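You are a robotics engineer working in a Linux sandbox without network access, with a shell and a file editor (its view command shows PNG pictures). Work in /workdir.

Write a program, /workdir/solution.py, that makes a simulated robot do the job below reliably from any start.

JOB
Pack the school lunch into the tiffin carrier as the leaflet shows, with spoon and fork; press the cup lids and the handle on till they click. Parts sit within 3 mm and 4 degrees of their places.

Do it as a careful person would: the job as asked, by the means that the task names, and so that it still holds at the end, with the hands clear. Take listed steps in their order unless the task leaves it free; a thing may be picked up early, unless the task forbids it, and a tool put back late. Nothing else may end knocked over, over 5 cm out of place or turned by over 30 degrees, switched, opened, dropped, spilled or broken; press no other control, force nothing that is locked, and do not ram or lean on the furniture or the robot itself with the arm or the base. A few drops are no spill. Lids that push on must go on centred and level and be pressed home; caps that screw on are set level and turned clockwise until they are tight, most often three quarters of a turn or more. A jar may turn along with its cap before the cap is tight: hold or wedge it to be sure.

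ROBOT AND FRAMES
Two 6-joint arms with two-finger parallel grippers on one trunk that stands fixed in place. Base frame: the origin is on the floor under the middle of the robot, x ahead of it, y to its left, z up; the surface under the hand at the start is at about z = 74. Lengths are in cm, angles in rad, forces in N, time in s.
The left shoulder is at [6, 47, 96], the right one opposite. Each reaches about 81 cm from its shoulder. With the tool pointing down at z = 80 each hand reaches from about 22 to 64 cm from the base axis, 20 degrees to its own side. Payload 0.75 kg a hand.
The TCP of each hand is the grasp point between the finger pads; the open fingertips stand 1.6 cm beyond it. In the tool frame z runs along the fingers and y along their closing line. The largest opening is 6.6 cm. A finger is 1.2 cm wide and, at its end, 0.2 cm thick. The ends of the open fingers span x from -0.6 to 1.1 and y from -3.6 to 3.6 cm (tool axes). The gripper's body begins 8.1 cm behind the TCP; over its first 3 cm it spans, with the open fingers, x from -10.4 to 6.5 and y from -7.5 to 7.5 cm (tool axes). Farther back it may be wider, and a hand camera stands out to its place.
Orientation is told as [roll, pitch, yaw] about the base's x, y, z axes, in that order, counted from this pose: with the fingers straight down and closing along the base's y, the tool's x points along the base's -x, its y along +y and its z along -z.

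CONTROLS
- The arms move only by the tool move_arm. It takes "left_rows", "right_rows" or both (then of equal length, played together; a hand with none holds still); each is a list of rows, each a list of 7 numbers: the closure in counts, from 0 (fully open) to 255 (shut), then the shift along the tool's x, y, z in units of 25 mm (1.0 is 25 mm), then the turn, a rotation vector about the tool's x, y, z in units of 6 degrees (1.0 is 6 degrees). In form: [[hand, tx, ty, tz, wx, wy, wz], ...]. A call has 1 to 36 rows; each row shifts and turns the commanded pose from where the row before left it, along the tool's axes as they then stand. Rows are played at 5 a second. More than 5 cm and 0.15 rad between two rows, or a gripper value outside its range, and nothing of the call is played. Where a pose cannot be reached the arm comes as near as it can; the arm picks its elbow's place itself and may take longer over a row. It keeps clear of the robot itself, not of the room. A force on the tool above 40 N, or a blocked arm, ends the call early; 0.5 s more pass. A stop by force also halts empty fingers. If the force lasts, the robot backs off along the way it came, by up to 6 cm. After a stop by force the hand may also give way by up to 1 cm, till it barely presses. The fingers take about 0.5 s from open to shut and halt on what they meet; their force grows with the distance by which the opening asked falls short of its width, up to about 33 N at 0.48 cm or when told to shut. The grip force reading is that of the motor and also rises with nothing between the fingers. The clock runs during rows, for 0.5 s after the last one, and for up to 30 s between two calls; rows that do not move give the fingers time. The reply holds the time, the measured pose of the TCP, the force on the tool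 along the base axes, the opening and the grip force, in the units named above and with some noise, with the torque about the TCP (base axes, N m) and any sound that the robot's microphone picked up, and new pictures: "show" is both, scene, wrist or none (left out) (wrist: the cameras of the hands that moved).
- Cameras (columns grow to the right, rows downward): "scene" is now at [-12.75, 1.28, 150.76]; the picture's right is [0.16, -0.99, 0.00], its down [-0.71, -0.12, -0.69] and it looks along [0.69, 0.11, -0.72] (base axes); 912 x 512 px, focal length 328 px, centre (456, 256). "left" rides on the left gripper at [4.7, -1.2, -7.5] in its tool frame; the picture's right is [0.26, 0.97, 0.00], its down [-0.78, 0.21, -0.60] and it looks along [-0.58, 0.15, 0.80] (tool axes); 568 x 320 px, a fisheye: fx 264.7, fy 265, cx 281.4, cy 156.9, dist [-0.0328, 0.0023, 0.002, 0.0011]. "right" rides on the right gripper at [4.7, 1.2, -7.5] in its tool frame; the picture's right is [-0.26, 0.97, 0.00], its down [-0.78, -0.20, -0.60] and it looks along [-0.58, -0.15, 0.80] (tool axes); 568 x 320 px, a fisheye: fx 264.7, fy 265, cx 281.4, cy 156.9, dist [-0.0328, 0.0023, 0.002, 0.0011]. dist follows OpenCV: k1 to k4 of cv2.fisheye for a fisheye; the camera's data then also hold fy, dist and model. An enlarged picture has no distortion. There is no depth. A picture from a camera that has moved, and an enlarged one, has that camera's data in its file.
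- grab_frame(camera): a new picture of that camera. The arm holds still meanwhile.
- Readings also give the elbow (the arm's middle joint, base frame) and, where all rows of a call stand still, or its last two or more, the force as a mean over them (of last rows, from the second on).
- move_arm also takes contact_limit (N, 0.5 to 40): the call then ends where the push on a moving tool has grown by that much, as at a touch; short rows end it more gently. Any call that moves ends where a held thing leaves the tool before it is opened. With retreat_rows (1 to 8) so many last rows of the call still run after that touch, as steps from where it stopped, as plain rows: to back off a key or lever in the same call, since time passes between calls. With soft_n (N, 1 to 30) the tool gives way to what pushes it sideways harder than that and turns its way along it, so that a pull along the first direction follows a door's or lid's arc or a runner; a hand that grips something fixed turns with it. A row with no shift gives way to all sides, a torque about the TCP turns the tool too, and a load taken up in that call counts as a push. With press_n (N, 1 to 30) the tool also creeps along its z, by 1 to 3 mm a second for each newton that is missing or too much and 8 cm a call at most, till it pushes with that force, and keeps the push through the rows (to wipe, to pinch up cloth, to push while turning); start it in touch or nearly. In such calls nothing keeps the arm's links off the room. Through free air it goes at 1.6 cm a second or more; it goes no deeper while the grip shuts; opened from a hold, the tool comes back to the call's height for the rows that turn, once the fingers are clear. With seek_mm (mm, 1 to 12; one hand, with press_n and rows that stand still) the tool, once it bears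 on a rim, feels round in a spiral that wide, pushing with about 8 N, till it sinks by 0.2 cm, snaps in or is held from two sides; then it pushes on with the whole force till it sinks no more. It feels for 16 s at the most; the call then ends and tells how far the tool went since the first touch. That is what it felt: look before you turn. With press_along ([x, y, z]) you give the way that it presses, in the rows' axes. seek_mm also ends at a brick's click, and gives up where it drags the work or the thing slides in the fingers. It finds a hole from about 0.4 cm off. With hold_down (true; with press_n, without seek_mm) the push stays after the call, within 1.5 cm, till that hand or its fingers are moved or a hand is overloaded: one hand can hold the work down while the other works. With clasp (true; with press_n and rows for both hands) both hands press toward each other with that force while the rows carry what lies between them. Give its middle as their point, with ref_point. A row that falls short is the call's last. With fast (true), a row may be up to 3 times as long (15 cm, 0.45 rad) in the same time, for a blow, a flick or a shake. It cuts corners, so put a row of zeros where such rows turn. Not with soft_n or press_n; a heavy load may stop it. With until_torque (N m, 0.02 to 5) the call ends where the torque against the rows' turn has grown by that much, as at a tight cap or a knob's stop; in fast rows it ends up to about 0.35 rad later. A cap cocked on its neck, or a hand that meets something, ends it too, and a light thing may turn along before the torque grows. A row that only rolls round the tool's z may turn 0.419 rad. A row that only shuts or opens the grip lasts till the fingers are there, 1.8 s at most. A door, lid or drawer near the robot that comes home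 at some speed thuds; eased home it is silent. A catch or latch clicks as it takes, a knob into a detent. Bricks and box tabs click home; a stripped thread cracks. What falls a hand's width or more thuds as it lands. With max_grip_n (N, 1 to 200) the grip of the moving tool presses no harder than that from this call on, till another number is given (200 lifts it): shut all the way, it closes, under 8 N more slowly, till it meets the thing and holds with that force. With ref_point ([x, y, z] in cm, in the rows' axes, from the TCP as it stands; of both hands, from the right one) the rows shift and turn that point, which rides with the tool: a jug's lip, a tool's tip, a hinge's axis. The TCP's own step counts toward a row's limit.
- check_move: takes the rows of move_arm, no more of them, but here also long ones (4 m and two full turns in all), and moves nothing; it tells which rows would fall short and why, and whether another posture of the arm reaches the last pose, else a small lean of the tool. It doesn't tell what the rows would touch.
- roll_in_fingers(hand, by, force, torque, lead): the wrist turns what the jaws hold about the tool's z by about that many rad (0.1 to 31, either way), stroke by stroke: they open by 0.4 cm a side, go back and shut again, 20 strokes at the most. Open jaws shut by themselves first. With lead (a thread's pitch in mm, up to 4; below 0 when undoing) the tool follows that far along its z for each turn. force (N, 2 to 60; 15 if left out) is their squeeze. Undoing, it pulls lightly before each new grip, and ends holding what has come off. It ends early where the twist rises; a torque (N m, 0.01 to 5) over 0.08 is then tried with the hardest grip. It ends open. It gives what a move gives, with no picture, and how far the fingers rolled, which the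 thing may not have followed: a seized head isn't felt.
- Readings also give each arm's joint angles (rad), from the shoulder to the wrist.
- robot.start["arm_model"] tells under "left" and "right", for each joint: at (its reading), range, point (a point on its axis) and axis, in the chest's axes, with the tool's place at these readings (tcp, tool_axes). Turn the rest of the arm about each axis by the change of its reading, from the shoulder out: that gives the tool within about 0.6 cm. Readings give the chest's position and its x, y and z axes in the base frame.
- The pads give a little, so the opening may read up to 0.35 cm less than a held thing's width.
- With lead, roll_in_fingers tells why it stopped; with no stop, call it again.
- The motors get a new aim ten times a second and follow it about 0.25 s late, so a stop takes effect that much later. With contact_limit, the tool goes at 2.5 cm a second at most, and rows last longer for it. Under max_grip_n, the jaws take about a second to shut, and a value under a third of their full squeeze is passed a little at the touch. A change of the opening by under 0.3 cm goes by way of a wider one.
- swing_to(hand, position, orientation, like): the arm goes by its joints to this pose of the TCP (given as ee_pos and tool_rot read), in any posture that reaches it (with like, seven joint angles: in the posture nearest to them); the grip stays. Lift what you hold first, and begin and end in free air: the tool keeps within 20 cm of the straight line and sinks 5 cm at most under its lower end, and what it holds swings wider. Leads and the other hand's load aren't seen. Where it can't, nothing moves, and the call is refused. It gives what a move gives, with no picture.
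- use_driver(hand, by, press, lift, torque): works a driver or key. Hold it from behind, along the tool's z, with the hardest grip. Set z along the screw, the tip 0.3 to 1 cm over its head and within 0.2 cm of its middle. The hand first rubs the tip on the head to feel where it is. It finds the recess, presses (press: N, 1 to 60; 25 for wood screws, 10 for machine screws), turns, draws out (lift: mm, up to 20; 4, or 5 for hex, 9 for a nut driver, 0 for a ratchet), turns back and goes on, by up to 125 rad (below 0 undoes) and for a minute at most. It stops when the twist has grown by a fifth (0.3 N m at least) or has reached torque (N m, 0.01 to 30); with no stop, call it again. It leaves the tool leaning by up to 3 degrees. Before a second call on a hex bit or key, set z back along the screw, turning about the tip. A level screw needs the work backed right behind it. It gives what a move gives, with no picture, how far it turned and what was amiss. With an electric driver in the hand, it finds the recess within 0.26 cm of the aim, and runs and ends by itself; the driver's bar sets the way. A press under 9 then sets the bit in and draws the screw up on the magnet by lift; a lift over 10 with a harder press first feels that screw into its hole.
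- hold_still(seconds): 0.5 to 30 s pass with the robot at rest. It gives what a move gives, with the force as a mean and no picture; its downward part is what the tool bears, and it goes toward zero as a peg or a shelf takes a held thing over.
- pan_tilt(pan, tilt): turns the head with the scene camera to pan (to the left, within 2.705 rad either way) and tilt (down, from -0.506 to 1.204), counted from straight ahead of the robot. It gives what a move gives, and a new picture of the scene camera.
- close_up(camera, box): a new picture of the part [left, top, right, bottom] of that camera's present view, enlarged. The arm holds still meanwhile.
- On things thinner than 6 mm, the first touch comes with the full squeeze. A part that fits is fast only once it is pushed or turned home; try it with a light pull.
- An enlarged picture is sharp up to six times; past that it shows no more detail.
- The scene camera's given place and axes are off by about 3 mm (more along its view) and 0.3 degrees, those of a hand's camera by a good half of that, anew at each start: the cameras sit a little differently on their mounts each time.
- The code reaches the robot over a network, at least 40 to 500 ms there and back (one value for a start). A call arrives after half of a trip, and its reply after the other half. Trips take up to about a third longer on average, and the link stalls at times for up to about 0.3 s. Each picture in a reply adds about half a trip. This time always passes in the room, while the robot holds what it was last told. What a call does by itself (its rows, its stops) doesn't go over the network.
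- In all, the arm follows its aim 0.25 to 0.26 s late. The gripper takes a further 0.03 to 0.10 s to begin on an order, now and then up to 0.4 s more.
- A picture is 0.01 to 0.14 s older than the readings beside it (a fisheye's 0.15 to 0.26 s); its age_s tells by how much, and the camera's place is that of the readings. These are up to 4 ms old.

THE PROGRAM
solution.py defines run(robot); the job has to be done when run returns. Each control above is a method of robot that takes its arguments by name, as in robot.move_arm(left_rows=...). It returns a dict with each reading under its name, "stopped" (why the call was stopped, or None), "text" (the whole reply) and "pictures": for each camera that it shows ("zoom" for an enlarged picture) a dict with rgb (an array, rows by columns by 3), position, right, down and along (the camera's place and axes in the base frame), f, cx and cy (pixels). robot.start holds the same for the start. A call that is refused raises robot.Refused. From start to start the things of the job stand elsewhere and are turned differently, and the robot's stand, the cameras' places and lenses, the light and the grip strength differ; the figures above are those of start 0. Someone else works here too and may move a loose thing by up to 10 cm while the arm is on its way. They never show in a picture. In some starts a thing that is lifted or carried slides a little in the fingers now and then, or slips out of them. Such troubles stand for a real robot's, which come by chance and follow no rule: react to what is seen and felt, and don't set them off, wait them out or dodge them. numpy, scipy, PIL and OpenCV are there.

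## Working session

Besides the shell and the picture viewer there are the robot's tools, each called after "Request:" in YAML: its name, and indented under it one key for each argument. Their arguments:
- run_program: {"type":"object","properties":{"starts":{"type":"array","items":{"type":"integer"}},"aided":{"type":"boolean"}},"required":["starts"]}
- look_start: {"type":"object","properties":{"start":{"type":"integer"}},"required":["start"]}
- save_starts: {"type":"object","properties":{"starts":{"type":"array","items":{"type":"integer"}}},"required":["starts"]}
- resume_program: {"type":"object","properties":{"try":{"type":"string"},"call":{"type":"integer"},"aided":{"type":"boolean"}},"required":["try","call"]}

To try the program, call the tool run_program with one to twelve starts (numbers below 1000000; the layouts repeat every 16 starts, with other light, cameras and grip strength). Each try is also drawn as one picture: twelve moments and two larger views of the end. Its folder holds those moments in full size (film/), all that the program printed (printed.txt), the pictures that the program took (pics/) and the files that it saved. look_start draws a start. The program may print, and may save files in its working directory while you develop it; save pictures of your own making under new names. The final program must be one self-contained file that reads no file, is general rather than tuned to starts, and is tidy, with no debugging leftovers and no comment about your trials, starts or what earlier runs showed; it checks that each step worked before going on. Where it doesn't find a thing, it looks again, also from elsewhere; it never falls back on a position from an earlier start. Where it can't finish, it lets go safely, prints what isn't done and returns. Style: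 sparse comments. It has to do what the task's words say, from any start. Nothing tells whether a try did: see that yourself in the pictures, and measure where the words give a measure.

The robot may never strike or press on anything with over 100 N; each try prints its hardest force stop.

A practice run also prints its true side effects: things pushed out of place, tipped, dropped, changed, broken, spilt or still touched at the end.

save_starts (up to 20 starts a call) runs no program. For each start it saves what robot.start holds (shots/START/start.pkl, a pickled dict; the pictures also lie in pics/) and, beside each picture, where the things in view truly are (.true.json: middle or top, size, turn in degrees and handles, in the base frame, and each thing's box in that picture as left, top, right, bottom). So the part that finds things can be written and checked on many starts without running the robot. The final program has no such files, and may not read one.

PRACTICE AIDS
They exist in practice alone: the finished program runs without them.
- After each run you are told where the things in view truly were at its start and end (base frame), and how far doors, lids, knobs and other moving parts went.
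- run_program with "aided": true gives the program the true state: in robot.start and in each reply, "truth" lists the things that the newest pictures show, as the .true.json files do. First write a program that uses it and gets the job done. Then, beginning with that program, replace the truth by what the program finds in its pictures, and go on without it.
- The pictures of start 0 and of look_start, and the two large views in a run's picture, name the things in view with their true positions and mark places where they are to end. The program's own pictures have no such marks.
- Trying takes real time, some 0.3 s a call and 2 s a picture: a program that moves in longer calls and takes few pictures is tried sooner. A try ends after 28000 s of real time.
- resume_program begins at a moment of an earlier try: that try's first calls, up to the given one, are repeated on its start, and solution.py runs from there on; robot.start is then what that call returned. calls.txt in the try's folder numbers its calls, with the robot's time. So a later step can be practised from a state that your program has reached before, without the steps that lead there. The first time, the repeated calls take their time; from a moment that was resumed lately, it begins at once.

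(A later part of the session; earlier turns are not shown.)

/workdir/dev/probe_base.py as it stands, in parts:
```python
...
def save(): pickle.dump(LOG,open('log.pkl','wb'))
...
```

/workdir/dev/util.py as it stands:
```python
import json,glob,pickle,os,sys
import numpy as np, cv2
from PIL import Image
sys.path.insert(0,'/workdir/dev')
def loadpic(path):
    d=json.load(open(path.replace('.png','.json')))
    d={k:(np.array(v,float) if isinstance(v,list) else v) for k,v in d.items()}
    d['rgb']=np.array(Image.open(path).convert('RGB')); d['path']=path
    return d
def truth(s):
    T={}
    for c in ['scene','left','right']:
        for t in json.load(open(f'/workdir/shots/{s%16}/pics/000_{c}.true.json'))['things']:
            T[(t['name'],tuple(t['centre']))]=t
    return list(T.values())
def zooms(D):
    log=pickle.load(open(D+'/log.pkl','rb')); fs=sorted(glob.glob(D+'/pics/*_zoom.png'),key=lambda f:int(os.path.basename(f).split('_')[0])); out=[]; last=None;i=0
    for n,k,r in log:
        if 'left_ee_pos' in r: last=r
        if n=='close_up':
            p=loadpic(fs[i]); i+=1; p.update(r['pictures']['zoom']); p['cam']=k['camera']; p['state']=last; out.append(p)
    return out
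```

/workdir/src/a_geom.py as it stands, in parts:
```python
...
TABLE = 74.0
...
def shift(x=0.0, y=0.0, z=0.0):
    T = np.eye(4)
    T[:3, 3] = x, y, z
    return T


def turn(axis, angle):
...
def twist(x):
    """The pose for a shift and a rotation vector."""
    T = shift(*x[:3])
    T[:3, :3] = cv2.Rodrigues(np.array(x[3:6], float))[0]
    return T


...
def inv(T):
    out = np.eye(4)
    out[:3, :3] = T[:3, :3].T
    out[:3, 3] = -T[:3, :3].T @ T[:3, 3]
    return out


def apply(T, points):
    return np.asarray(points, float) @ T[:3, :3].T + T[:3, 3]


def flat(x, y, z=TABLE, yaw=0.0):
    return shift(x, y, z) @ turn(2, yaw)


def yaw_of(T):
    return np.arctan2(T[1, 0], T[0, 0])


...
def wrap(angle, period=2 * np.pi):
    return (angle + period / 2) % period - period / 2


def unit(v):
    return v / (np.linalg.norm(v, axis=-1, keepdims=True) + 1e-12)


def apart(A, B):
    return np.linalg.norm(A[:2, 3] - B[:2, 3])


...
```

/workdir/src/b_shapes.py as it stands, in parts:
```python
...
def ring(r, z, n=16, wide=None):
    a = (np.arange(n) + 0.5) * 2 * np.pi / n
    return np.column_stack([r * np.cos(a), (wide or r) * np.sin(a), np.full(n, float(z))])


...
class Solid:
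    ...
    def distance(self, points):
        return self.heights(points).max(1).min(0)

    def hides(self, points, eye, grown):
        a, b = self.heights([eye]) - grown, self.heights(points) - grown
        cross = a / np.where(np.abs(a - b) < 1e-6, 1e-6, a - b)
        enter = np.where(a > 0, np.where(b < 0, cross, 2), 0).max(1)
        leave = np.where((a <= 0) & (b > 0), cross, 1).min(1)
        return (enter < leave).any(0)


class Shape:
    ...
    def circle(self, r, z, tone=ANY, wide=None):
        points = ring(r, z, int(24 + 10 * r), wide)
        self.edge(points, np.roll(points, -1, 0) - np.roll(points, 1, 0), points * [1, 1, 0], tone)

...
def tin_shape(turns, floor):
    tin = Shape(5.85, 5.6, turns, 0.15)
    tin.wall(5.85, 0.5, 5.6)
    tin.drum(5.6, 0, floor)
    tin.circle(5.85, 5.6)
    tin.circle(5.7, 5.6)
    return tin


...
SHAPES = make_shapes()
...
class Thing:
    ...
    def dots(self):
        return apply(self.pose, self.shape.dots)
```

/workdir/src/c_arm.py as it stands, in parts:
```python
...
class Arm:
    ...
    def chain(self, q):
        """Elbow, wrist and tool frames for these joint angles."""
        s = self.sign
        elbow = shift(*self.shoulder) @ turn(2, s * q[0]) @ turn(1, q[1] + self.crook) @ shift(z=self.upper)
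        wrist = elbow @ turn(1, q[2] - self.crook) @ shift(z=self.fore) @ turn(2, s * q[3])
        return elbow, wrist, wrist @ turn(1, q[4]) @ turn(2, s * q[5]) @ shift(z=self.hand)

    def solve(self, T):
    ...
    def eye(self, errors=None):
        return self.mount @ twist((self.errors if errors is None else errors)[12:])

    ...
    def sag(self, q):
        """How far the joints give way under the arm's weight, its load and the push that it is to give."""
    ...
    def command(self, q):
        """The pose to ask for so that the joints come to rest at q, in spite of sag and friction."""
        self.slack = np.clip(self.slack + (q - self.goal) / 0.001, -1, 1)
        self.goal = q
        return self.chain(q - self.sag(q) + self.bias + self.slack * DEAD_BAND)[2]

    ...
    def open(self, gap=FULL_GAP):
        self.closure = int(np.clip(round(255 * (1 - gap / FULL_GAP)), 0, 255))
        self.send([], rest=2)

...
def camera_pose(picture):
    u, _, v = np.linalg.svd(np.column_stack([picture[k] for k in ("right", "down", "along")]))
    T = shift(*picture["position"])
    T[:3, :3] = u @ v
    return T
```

```bash
cd /workdir && python3 - <<'EOF'
s=open('/workdir/src/c_arm.py').read()
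s=s.replace('''        self.goal = q
        return self.chain(q - self.sag(q)''','''        self.bias *= np.exp(-np.abs(q - self.goal) / 0.1)
        self.goal = q
        return self.chain(q - self.sag(q)''')
open('/workdir/src/c_arm.py','w').write(s)
EOF
cat > src/d_vision.py <<'EOF'


# ---------------------------------------------------------------- vision

TABLE_COLOUR = np.array([165, 152, 128]) / 255
BEARINGS = 8


class Head:
    """The scene camera, with the shift and turn by which its given place is off."""
    spread = np.array([0.35, 0.35, 0.6, 0.006, 0.006, 0.006])

    def __init__(self):
        self.errors = np.zeros(6)
        self.gain = None

    def camera(self, given, errors):
        return given @ twist(errors)


class View:
    """A picture, the camera that took it, and the solids that may hide things in it."""

    def __init__(self, picture, owner, state, blockers=()):
        self.owner, self.state, self.blockers = owner, state, list(blockers)
        self.f, self.centre = picture["f"], np.array([picture["cx"], picture["cy"]])
        self.size = np.array(picture["rgb"].shape[1::-1])
        self.update()
        rgb = picture["rgb"].astype(np.float32) / 255
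        if owner.gain is None:
            owner.gain = (TABLE_COLOUR / self.table_colour(rgb)).astype(np.float32)
        rgb = cv2.GaussianBlur(rgb * owner.gain, (0, 0), 0.7)
        self.hsv = cv2.cvtColor(rgb, cv2.COLOR_RGB2HSV)
        self.lab = cv2.cvtColor(np.clip(rgb * 0.85, 0, 1), cv2.COLOR_RGB2Lab)
        self.maps = {}

    def update(self):
        self.pose = self.owner.camera(self.state, self.owner.errors)
        self.eye = self.pose[:3, 3]

    def table_colour(self, rgb):
        grid = np.stack(np.meshgrid(np.arange(30, 66.0), np.arange(-15, 58.0), TABLE), -1).reshape(-1, 3)
        grid = grid[self.sees(grid)]
        return np.median(self.pick(rgb, self.project(grid)), axis=0)

    def depth(self, points):
        return (points - self.eye) @ self.pose[:3, 2]

    def project(self, points):
        local = (points - self.eye) @ self.pose[:3, :3]
        return self.centre + self.f * local[..., :2] / np.maximum(local[..., 2:], 0.1)

    def onto(self, pixels, z):
        rays = np.column_stack([(np.atleast_2d(pixels) - self.centre) / self.f, np.ones(len(np.atleast_2d(pixels)))])
        rays = rays @ self.pose[:3, :3].T
        return self.eye + rays * ((z - self.eye[2]) / np.minimum(rays[:, 2:], -1e-3))

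    def pick(self, image, pixels):
        at = np.clip(np.rint(pixels).astype(int), 0, self.size - 1)
        return image[at[..., 1], at[..., 0]]

    def sees(self, points, things=(), own=None):
        pixels = self.project(points)
        seen = (self.depth(points) > 2) & (pixels > 3).all(1) & (pixels < self.size - 4).all(1)
        solids = [(solid, pose, 0.1) for solid, pose in self.blockers]
        for thing in things:
            rays, to = unit(points - self.eye), thing.pose[:3, 3] + thing.pose[:3, 2] * thing.shape.height / 2 - self.eye
            if (np.linalg.norm(np.cross(rays, to), axis=1) < np.hypot(thing.shape.radius, thing.shape.height / 2)).any():
                solids.append((thing.shape.solid, thing.pose, -0.04 if thing is own or thing.packed else 0.05))
        for solid, pose, grown in solids:
            if seen.any():
                back = inv(pose)
                seen[seen] = ~solid.hides(apply(back, points[seen]), apply(back, self.eye), grown)
        return seen

    def outline(self, thing, things=()):
        """The edges of a thing that should show: point, direction, outward side and tone, in its own frame."""
        shape = thing.shape
        rays = unit(shape.skins[:, :3] - apply(inv(thing.pose), self.eye))
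        rim = np.abs((rays * shape.skins[:, 3:6]).sum(1)) < 0.04
        skin = shape.skins[rim]
        marks = np.vstack([shape.edges, np.hstack([skin[:, :3], unit(np.cross(skin[:, 3:6], rays[rim])), skin[:, 3:]])])
        return marks[self.sees(apply(thing.pose, marks[:, :3]), {thing, *things}, thing)]

    def normals(self, pose, marks):
        points = apply(pose, marks[:, :3])
        pixels = self.project(points)
        along = unit(self.project(points + 0.01 * marks[:, 3:6] @ pose[:3, :3].T) - pixels)
        across = along[:, ::-1] * [1, -1]
        out = self.project(points + 0.01 * marks[:, 6:9] @ pose[:3, :3].T) - pixels
        return points, pixels, across * np.where((across * out).sum(1, keepdims=True) < 0, -1, 1)

    def peaks(self, pixels, across, tones, reach):
        """Edges that cross the normal through each pixel: their offsets and strengths (0 to 1)."""
        offsets = np.arange(-reach - 1.5, reach + 1.6, 0.5)
        track = pixels[:, None] + across[:, None] * offsets[:, None]
        aside = across[:, None, ::-1] * [1, -1]
        rows = [cv2.remap(self.lab, (track + k * aside).astype(np.float32), None, cv2.INTER_LINEAR,
                          borderMode=cv2.BORDER_REPLICATE) for k in (-1.5, 0, 1.5)]
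        mean = sum(rows) / 3
        slope = (mean[:, :-4] - mean[:, 4:]) / 2
        power = np.where(tones.any(1)[:, None], (slope * tones[:, None]).sum(2), np.linalg.norm(slope, axis=2))
        a, b, c = power[:, :-2], power[:, 1:-1], power[:, 2:]
        skew = np.linalg.norm(rows[0] - rows[2], axis=2)[:, 3:-3] / 3
        clear = np.maximum(b - skew - 0.3, 0) * (b > a) * (b >= c)
        return offsets[3:-3] + np.clip(0.25 * (a - c) / np.minimum(a - 2 * b + c, -1e-6), -0.5, 0.5), clear / (clear + 1.5)

    def edge_maps(self, slack):
        """For each bearing of an edge's normal, how much more edge there is near a pixel than round about."""
        slack = int(np.clip(round(slack), 1, 12))
        if slack not in self.maps:
            dx, dy = (cv2.Sobel(self.lab, cv2.CV_32F, i, 1 - i) / 8 for i in (1, 0))
            xx, xy, yy = (cv2.GaussianBlur((a * b).sum(2), (0, 0), 1.2) for a, b in ((dx, dx), (dx, dy), (dy, dy)))
            maps = []
            for angle in np.arange(BEARINGS) * np.pi / BEARINGS:
                across = np.cos(angle) ** 2 * xx + np.sin(2 * angle) * xy + np.sin(angle) ** 2 * yy
                clear = np.maximum(np.sqrt(np.abs(across)) - 1.6 * np.sqrt(np.abs(xx + yy - across)) - 0.1, 0)
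                near = cv2.dilate(clear / (clear + 1), cv2.getStructuringElement(cv2.MORPH_ELLIPSE, (slack | 1,) * 2))
                near = cv2.GaussianBlur(near, (0, 0), slack / 2)
                maps.append(near - 0.6 * cv2.blur(near, (6 * slack + 9,) * 2))
            self.maps[slack] = np.dstack(maps)
        return self.maps[slack]

    def match(self, pixels, across, slack):
        """The mean edge value for each set of pixels."""
        bearing = np.rint(np.arctan2(across[:, 1], across[:, 0]) / np.pi * BEARINGS).astype(int) % BEARINGS
        at = np.rint(pixels).astype(int)
        inside = ((at >= 0) & (at < self.size)).all(-1)
        at = np.clip(at, 0, self.size - 1)
        return (self.edge_maps(slack)[at[..., 1], at[..., 0], bearing] * inside).mean(-1)

    def colour(self, name):
        hue, strength, value = self.hsv.transpose(2, 0, 1)
        low, high, pale, deep, dim, bright = COLOURS[name]
        return ((hue - low) % 360 <= high - low) & (strength >= pale) & (strength <= deep) & (value >= dim) & (value <= bright)


# Ranges of hue, saturation and value, with the table's colour made the same in all pictures.
COLOURS = {"fritter": (5, 33, 0.52, 1, 0.15, 0.9), "yolk": (38, 62, 0.45, 1, 0.6, 9), "sauce": (340, 371, 0.4, 1, 0.25, 9),
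           "teal": (150, 205, 0.25, 1, 0.15, 9), "black": (0, 360, 0, 0.45, 0, 0.3), "wood": (15, 37, 0.36, 0.75, 0.25, 9),
           "stew": (40, 75, 0.12, 0.42, 0.76, 9), "noodle": (25, 60, 0.5, 1, 0.2, 9), "white": (0, 360, 0, 0.16, 0.68, 9)}


class Loose:
    """Things that move as one in a fit, by a shift and turn about `pivot` whose likely size is `spread`."""

    def __init__(self, things, spread, pivot=None):
        self.things, self.spread = things, np.maximum(spread, 1e-5)
        self.pivot = things[0].pose if pivot is None else pivot
        self.homes = [thing.pose for thing in things]
        self.errors = np.zeros(6)
        self.support, self.count, self.doubt = 0.0, 0, self.spread

    def update(self):
        self.moved = self.pivot @ twist(self.errors) @ inv(self.pivot)
        for thing, home in zip(self.things, self.homes):
            thing.pose = self.moved @ home

    def undo(self):
        self.errors = np.zeros(6)
        self.update()


def adjust(views, groups, others=(), cameras=(), reach=0.3):
    """Moves the groups, and the cameras named, till the things' edges lie on those in the pictures."""
    unknowns = [*groups, *cameras]
    ends = np.cumsum([0] + [len(unknown.spread) for unknown in unknowns])
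    slots = {unknown: slice(a, b) for unknown, a, b in zip(unknowns, ends, ends[1:])}
    spread = np.concatenate([unknown.spread for unknown in unknowns])
    everything = {*others, *(thing for group in groups for thing in group.things)}
    widths = [*np.geomspace(max(reach, 0.05), 0.04, 3 + int(reach * 12)), 0.03, 0.03]
    for round_, width in enumerate(widths):
        if round_ in (0, len(widths) - 3):
            sights = [(view, group, thing, view.outline(thing, everything))
                      for view in views for group in groups for thing in group.things]
        levers = {view: camera_levers(view) for view in views if view.owner in cameras}
        normal = np.diag(spread ** -2.0)
        pull = -np.concatenate([unknown.errors for unknown in unknowns]) / spread ** 2
        tally = {group: np.zeros(2) for group in groups}
        for view, group, thing, marks in sights:
            if len(marks) < 4:
                continue
            points, pixels, across = view.normals(thing.pose, marks)
            depth = np.maximum(view.depth(points), 1)
            scale = view.f / depth
            blur = np.clip(width * scale, 0.8, 14)
            offsets, strength = view.peaks(pixels, across, marks[:, 9:], np.ceil(2.5 * blur.max()))
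            weights = strength * np.exp(-0.5 * (offsets / blur[:, None]) ** 2)
            total = weights.sum(1)
            target = (weights * offsets).sum(1) / (total + 1e-9)
            trust = total / (total + 0.25) / (0.3 + (0.025 * scale) ** 2 + 0.1 * blur ** 2) / 3
            tally[group] += (((strength > 0.2) & (np.abs(offsets) < np.maximum(1.1, 0.06 * scale)[:, None])).any(1).sum(), len(marks))
            slope = np.column_stack([across * scale[:, None], -((pixels - view.centre) * across).sum(1) / depth])
            slope = slope @ view.pose[:3, :3].T
            rows = np.zeros((len(marks), len(spread)))
            about = group.pivot @ shift(*group.errors[:3])
            rows[:, slots[group]] = np.hstack([slope @ about[:3, :3], np.cross(points - about[:3, 3], slope) @ about[:3, :3]])
            if view in levers:
                rows[:, slots[view.owner]] = -np.hstack([slope, np.cross(points - view.eye, slope)]) @ levers[view]
            normal += rows.T @ (rows * trust[:, None])
            pull += rows.T @ (target * trust)
        step = np.linalg.solve(normal, pull)
        for unknown in unknowns:
            unknown.errors = unknown.errors + step[slots[unknown]]
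        for item in [*groups, *views]:
            item.update()
    doubt = np.sqrt(np.diag(np.linalg.inv(normal)))
    for group in groups:
        group.count, group.doubt = tally[group][1], doubt[slots[group]]
        group.support = tally[group][0] / max(group.count, 1)


def camera_levers(view):
    """How each unknown of a camera shifts and turns it."""
    errors = view.owner.errors
    nudged = [view.owner.camera(view.state, errors + 1e-4 * unit_step) for unit_step in np.eye(len(errors))]
    turns = [T[:3, :3] @ view.pose[:3, :3].T for T in nudged]
    return np.array([[*(T[:3, 3] - view.eye), R[2, 1], R[0, 2], R[1, 0]] for T, R in zip(nudged, turns)]).T / 1e-4


def scan(views, thing, reach, step, yaws=(0,), others=()):
    """Slides and turns a thing to where its edges fit the pictures best; gives how well they do."""
    steps = np.arange(-round(reach / step), round(reach / step) + 1) * step
    moves = np.stack(np.meshgrid(steps, steps, 0), -1).reshape(-1, 3)
    home, best = thing.pose, (-1, thing.pose)
    for yaw in yaws:
        thing.pose = home @ turn(2, yaw)
        scores, count = np.zeros(len(moves)), 0
        for view in views:
            marks = view.outline(thing, others)
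            if len(marks) >= 10:
                points, _, across = view.normals(thing.pose, marks[::len(marks) // 110 + 1])
                slack = 1.2 * step * view.f / view.depth(home[:3, 3])
                scores += view.match(view.project(points + moves[:, None]), across, slack) * len(marks)
                count += len(marks)
        if count and scores.max() / (count + 10) > best[0]:
            best = scores.max() / (count + 10), shift(*moves[scores.argmax()]) @ thing.pose
    thing.pose = best[1]
    return best[0]
EOF
cat > dev/lib.py <<'EOF'
import glob,sys,os,pickle,time,json
sys.path.insert(0,'/workdir/dev')
for _f in sorted(glob.glob('/workdir/src/*.py')): exec(compile(open(_f).read(),_f,'exec'))
from util import loadpic,truth,zooms
from PIL import Image
np.set_printoptions(linewidth=200,suppress=True,precision=2)
def show(view,things,others=(),k=1,crop=None):
    im=np.clip(cv2.cvtColor(view.hsv,cv2.COLOR_HSV2RGB)*255,0,255).astype(np.uint8); im=cv2.resize(im,None,fx=k,fy=k,interpolation=cv2.INTER_CUBIC)
    allp=[]
    for t in things:
        m=view.outline(t,[*things,*others])
        if len(m)==0: continue
        P,u,n=view.normals(t.pose,m); o,s=view.peaks(u,n,m[:,9:],3); ok=((s>.2)&(abs(o)<np.maximum(1.1,.06*view.f/view.depth(P))[:,None])).any(1); allp.append(u)
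        for p,g in zip((u+.5)*k-.5,ok): im[int(p[1]+.5):int(p[1]+.5)+1+(k>1.9),int(p[0]+.5):int(p[0]+.5)+1+(k>1.9)]=(0,255,0) if g else (255,0,255)
    if crop and allp:
        u=np.vstack(allp)*k; a=np.maximum(u.min(0)-crop,0).astype(int); b=(u.max(0)+crop).astype(int); im=im[a[1]:b[1],a[0]:b[0]]
    return im
def sheet(ims,path='/workdir/pics/a.png',W=1600):
    rows=[[]]
    for im in ims:
        if sum(i.shape[1]+4 for i in rows[-1])+im.shape[1]>W and rows[-1]: rows.append([])
        rows[-1].append(im)
    R=[np.hstack([np.pad(i,((0,max(j.shape[0] for j in r)-i.shape[0]),(0,4),(0,0))) for i in r]) for r in rows]
    w=max(i.shape[1] for i in R); Image.fromarray(np.vstack([np.pad(i,((0,4),(0,w-i.shape[1]),(0,0))) for i in R])).save(path)
KIND={'tiffin carrier frame':'frame','tiffin carrier lid':'lid','boiled egg half':'egg','sweet rice fritter':'fritter','tiffin spoon':'spoon','tiffin fork':'fork','carrier handle':'handle'}
def true_things(s):
    out=[]
    for t in truth(s):
        k=KIND.get(t['name'],t['name'])
        if k not in SHAPES: continue
        c=t['centre']; z=t['foot_top_z'][0] if t['tilt']<4 else c[2]-SHAPES[k].height/2
        out.append(Thing(k,flat(c[0],c[1],z,np.radians(t['yaw']))))
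    return out
EOF
cat > dev/t15.py <<'EOF'
from lib import *
ims=[]
for s in (0,1,3,4,5,6,7,8):
    p=loadpic(f'/workdir/runs/003_start{s}/pics/005_zoom.png'); h=Head(); v=View(p,h,camera_pose(p))
    im=np.clip(cv2.cvtColor(v.hsv,cv2.COLOR_HSV2RGB)*140,0,255).astype(np.uint8)
    for n,c in dict(white=(255,255,255),wood=(120,60,255),noodle=(255,160,0),fritter=(255,0,255),yolk=(255,255,0),sauce=(255,0,0),teal=(0,255,255),black=(0,0,255),stew=(0,255,0)).items(): im[v.colour(n)]=c
    ims.append(cv2.resize(im,None,fx=.85,fy=.85,interpolation=cv2.INTER_AREA)); print(s,h.gain,p['f'])
sheet(ims[:6])
EOF
cd dev && python3 t15.py
```

```text
0 [1.23 1.38 1.54] 756.4
1 [1.41 1.37 1.35] 756.5
3 [1.53 1.54 1.6 ] 753.4
4 [1.39 1.35 1.35] 754.4
5 [1.35 1.43 1.51] 753.2
6 [1.45 1.49 1.54] 756.2
7 [1.51 1.54 1.62] 755.8
8 [1.23 1.3  1.42] 756.3
```

View /workdir/pics/a.png

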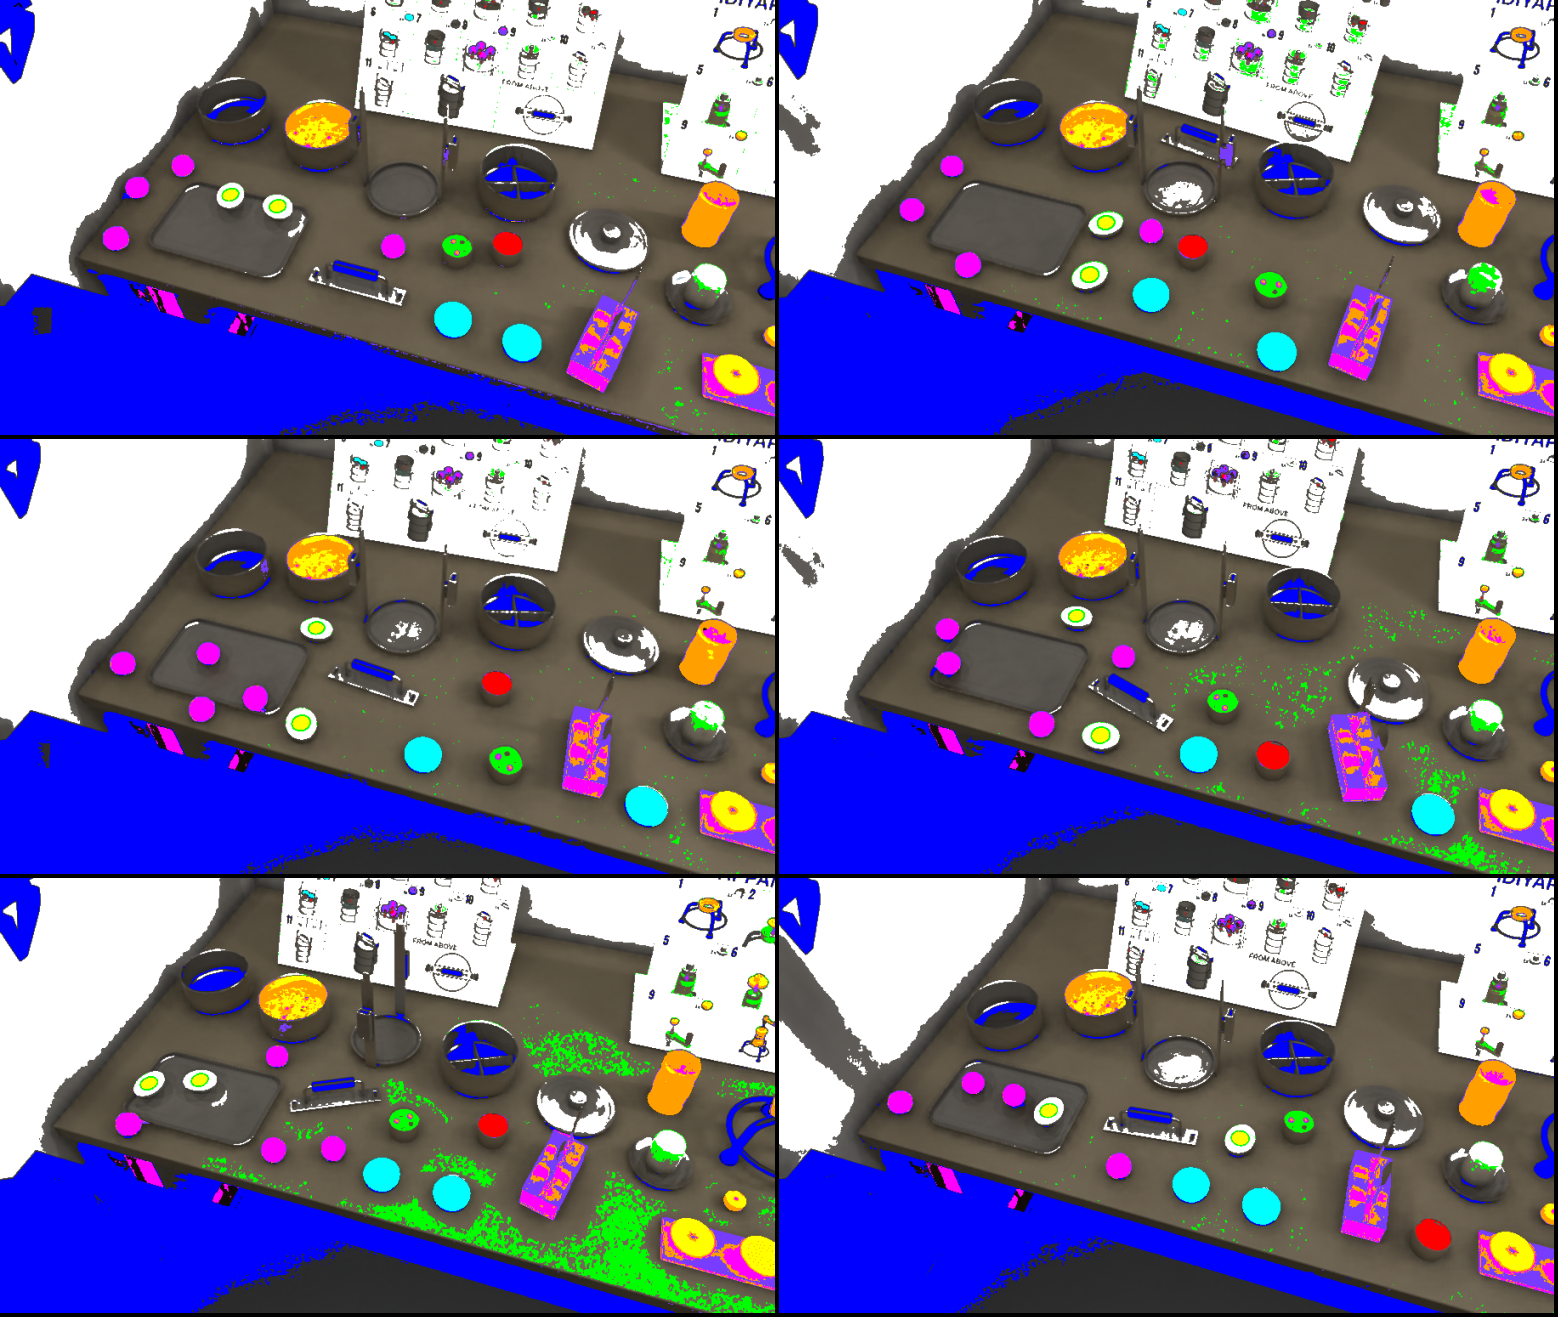

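```bash
cd /workdir && python3 - <<'EOF'
s=open('/workdir/src/d_vision.py').read()
s=s.replace('"stew": (40, 75, 0.12, 0.42, 0.76, 9)','"stew": (38, 75, 0.12, 0.45, 0.9, 9)').replace('"white": (0, 360, 0, 0.16, 0.68, 9)}','"white": (0, 360, 0, 0.16, 0.68, 9),\n           "steel": (0, 360, 0, 0.14, 0.3, 9)}')
open('/workdir/src/d_vision.py','w').write(s)
s=open('/workdir/src/b_shapes.py').read()
s=s.replace("    tin.circle(5.7, 5.6)\n","    tin.circle(5.7, 5.6)\n    tin.circle(5.85, 0.5)\n")
open('/workdir/src/b_shapes.py','w').write(s)
EOF
cat > src/e_find.py <<'EOF'


# ---------------------------------------------------------------- finding the things

AREA = 22.0, 76.0, -24.0, 70.0
COUNTS = {"frame": 1, "noodle tin": 1, "divided tin": 1, "plain tin": 1, "lid": 1, "stand": 1, "handle": 1, "egg": 2,
          "fritter": 4, "sauce cup": 1, "stew cup": 1, "cup lid": 2, "tray": 1}
# A patch of colour on a thing: its name, height and radius.
PATCHES = {"fritter": ("fritter", 1.45, 1.3), "egg": ("yolk", 1.9, 1.0), "sauce cup": ("sauce", 2.8, 1.5),
           "stew cup": ("stew", 2.8, 1.5), "cup lid": ("teal", 1.2, 1.9), "noodle tin": ("noodle", 4.5, 3.5),
           "handle": ("black", 4.0, 0.7), "stand": ("wood", 3.0, 2.0), "tray": ("steel", 0.3, 5.5)}


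def resting(thing, slide=0.3):
    """A thing that stands on the table; food may also lie on the tray or lean on its rim."""
    rise, lean = (0.25, 0.04) if thing.kind in ("egg", "fritter") else (0.03, 0.002)
    return Loose([thing], [slide, slide, rise, lean * (thing.kind == "egg"), lean * (thing.kind == "egg"),
                           0.3 * slide * bool(thing.shape.turns)])


def colour_seeds(view, kind):
    name, z, radius = PATCHES[kind]
    grid = np.stack(np.meshgrid(np.arange(*AREA[:2], 0.2), np.arange(*AREA[2:], 0.2), TABLE + z), -1)[:, :, 0]
    pixels = view.project(grid)
    mask = np.float32(view.pick(view.colour(name), pixels) & ((pixels > 0) & (pixels < view.size)).all(-1))
    inner, outer = (cv2.GaussianBlur(mask, (0, 0), radius * k / 0.2) for k in (0.55, 1.5))
    stand_out = inner - outer
    top = (stand_out == cv2.dilate(stand_out, np.ones((int(radius * 8) | 1,) * 2))) & (stand_out > 0.12) & (inner > 0.35)
    return [flat(*point[:2]) for point in grid[top][np.argsort(-stand_out[top])[:14]]]


def ring_seeds(view, kind):
    found = []
    for x, y in itertools.product(np.arange(AREA[0] + 7, AREA[1], 7.0), np.arange(AREA[2] + 5, AREA[3], 7.0)):
        thing = Thing("plain tin" if "tin" in kind else "lid", flat(x, y))
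        found.append((scan([view], thing, 3.6, 0.4), thing.pose))
    return [pose for score, pose in sorted(found, key=lambda item: -item[0])[:9] if score > 0]


def colour_share(views, thing, others=(), patch=None):
    name, z, radius = patch or PATCHES[thing.kind]
    points = np.vstack([ring(radius, z, 16), ring(radius / 2, z, 8)])
    if thing.kind in ("handle", "stand"):
        points *= [4, 0.5, 1] if thing.kind == "handle" else [0.9, 2.3, 1]
    points = apply(thing.pose, points)
    others = [other for other in others if other is not thing]
    hits = np.concatenate([view.pick(view.colour(name), view.project(points[view.sees(points, others)])) for view in views])
    return hits.mean() if len(hits) > 4 else 0.5


def likeness(views, group, others=()):
    """How well a fitted thing's edges and colours agree with the pictures, from 0 to 1."""
    thing = group.things[0]
    score = group.support * min(1, group.count / 25)
    if thing.kind in PATCHES:
        score *= min(1, colour_share(views, thing, others) / (0.35 if thing.kind in ("stew cup", "tray") else 0.6))
    elif "tin" in thing.kind:
        score *= 1 - colour_share(views, thing, others, PATCHES["noodle tin"])
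    if thing.kind == "egg":
        score *= min(1, 0.3 + colour_share(views, thing, others, ("white", 1.9, 1.75)) / 0.5)
    return score


def overlap(a, b):
    if "tray" in (a.kind, b.kind):
        return False
    if apart(a.pose, b.pose) > a.shape.radius + b.shape.radius:
        return False
    return any((one.shape.solid.distance(apply(inv(one.pose), other.dots())) < -0.3).any()
               or apart(a.pose, b.pose) < 0.5 * min(one.shape.radius, 5.5) * (one.kind != "handle")
               for one, other in ((a, b), (b, a)))


def find(views, kind, known, count=1, least=0.42):
    """The best matches for a kind of thing that take no known thing's place."""
    shape, found = SHAPES[kind], []
    for view in views:
        for seed in (colour_seeds if kind in PATCHES else ring_seeds)(view, kind):
            thing = Thing(kind, seed)
            reach = {"tray": 3.0, "stand": 3.0, "handle": 3.0, "noodle tin": 2.5}.get(kind, 0.8)
            turn_step = min(0.3, 0.5 / shape.radius)
            if any(apart(seed, other.pose) < 1.5 and other.kind != "tray" for other in known):
                continue
            scan([view], thing, reach, 0.4, np.arange(0, 2 * np.pi / shape.turns, turn_step) if shape.turns else (0,))
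            scan([view], thing, 0.45, 0.15, np.array([-0.6, -0.3, 0, 0.3, 0.6]) * turn_step if shape.turns else (0,), known)
            group = resting(thing)
            adjust(views, [group], known, reach=0.15)
            found.append((likeness(views, group, known), thing))
    chosen = []
    for score, thing in sorted(found, key=lambda item: -item[0]):
        if score > least and not any(overlap(thing, other) for other in [*known, *chosen]):
            chosen.append(thing)
            thing.score = score
    return chosen[:count]
EOF
cat > dev/t16.py <<'EOF'
from lib import *
ims=[]
for s in map(int,sys.argv[1:]):
    p=loadpic(f'/workdir/runs/003_start{s}/pics/005_zoom.png'); h=Head(); v=View(p,h,camera_pose(p)); known=[]; TR=true_things(s); t0=time.time(); o=[]
    for kind,n in COUNTS.items():
        F=find([v],kind,known,n+1,0.15); known+=F[:n]; r=[]
        for t in F:
            c=[x for x in TR if x.kind==kind]; 
            if c:
                x=min(c,key=lambda x:apart(x.pose,t.pose)); r.append('%.2f/%.1f'%(t.score,apart(x.pose,t.pose))+('/%.0f'%np.degrees(wrap(yaw_of(x.pose)-yaw_of(t.pose),2*np.pi/t.shape.turns)) if t.shape.turns else ''))
            else: r.append('%.2f'%t.score)
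        o.append(kind[:5]+' '+' '.join(r[:n])+(' ['+r[n]+']' if len(r)>n else ''))
    print(s,'%.0fs'%(time.time()-t0),' | '.join(o)); ims.append(show(v,known,k=2,crop=10))
sheet(ims[:2])
EOF
cd dev && python3 t16.py 5 4 0 1
```

```text
5 21s frame 0.89/0.5/-0 [0.35/16.7/1] | noodl 0.71/0.6 [0.21/65.1] | divid 0.70/0.5/-1 [0.62/47.8/-14] | plain 0.86/0.7 [0.55/34.9] | lid 0.96/0.6 [0.24/67.8] | stand 0.74 [0.40] | handl 0.65/0.4/0 [0.65/0.4/0] | egg 1.00/0.4/-1 1.00/0.4/-1 | fritt 1.00/0.5 1.00/0.4 1.00/0.5 0.97/0.5 | sauce 0.86/0.5 | stew  0.93/0.4 | cup l 0.92 0.88 | tray 0.67 [0.37]
4 20s frame 0.75/0.2/1 [0.36/19.8/-81] | noodl 0.74/0.4 [0.22/66.3] | divid 0.74/0.3/-1 [0.62/50.8/-6] | plain 0.87/0.3 | lid 0.93/0.2 | stand 0.76 [0.35] | handl 0.96/0.1/-0 [0.96/0.1/-0] | egg 1.00/0.2/2 1.00/0.2/1 [0.37/18.8/-59] | fritt 1.00/0.2 1.00/0.2 1.00/0.3 0.98/0.4 | sauce 0.77/0.1 | stew  0.89/0.2 | cup l 0.93 0.90 | tray 0.58 [0.48]
0 19s frame 0.72/0.5/1 [0.28/32.3/20] | noodl 0.68/0.8 [0.23/70.0] | divid 0.66/0.6/-3 [0.58/49.3/-18] | plain 0.82/0.8 [0.56/65.1] | lid 0.94/0.5 [0.40/68.3] | stand 0.51 [0.42] | handl 0.19/13.9/1 | egg 1.00/0.1/2 1.00/0.2/-1 | fritt 1.00/0.6 1.00/0.6 1.00/0.6 1.00/0.6 [0.34/17.1] | sauce 0.67/0.5 | stew  0.87/0.6 | cup l 0.87 0.85 | tray 0.60 [0.46]
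1 19s frame 0.79/0.1/1 [0.42/25.6/-75] | noodl 0.65/0.3 [0.21/64.6] | divid 0.70/0.1/-2 [0.64/49.5/-19] | plain 0.88/0.4 [0.57/66.0] | lid 0.97/0.2 [0.48/69.9] | stand 0.56 [0.50] | handl 0.93/0.2/1 [0.91/0.2/1] | egg 1.00/0.0/-2 1.00/0.1/6 [0.33/26.6/33] | fritt 1.00/0.1 1.00/0.1 1.00/0.0 1.00/0.2 [0.30/53.7] | sauce 0.84/0.0 | stew  0.87/0.1 [0.87/29.6] | cup l 0.90 0.88 | tray 0.57 [0.45]
```

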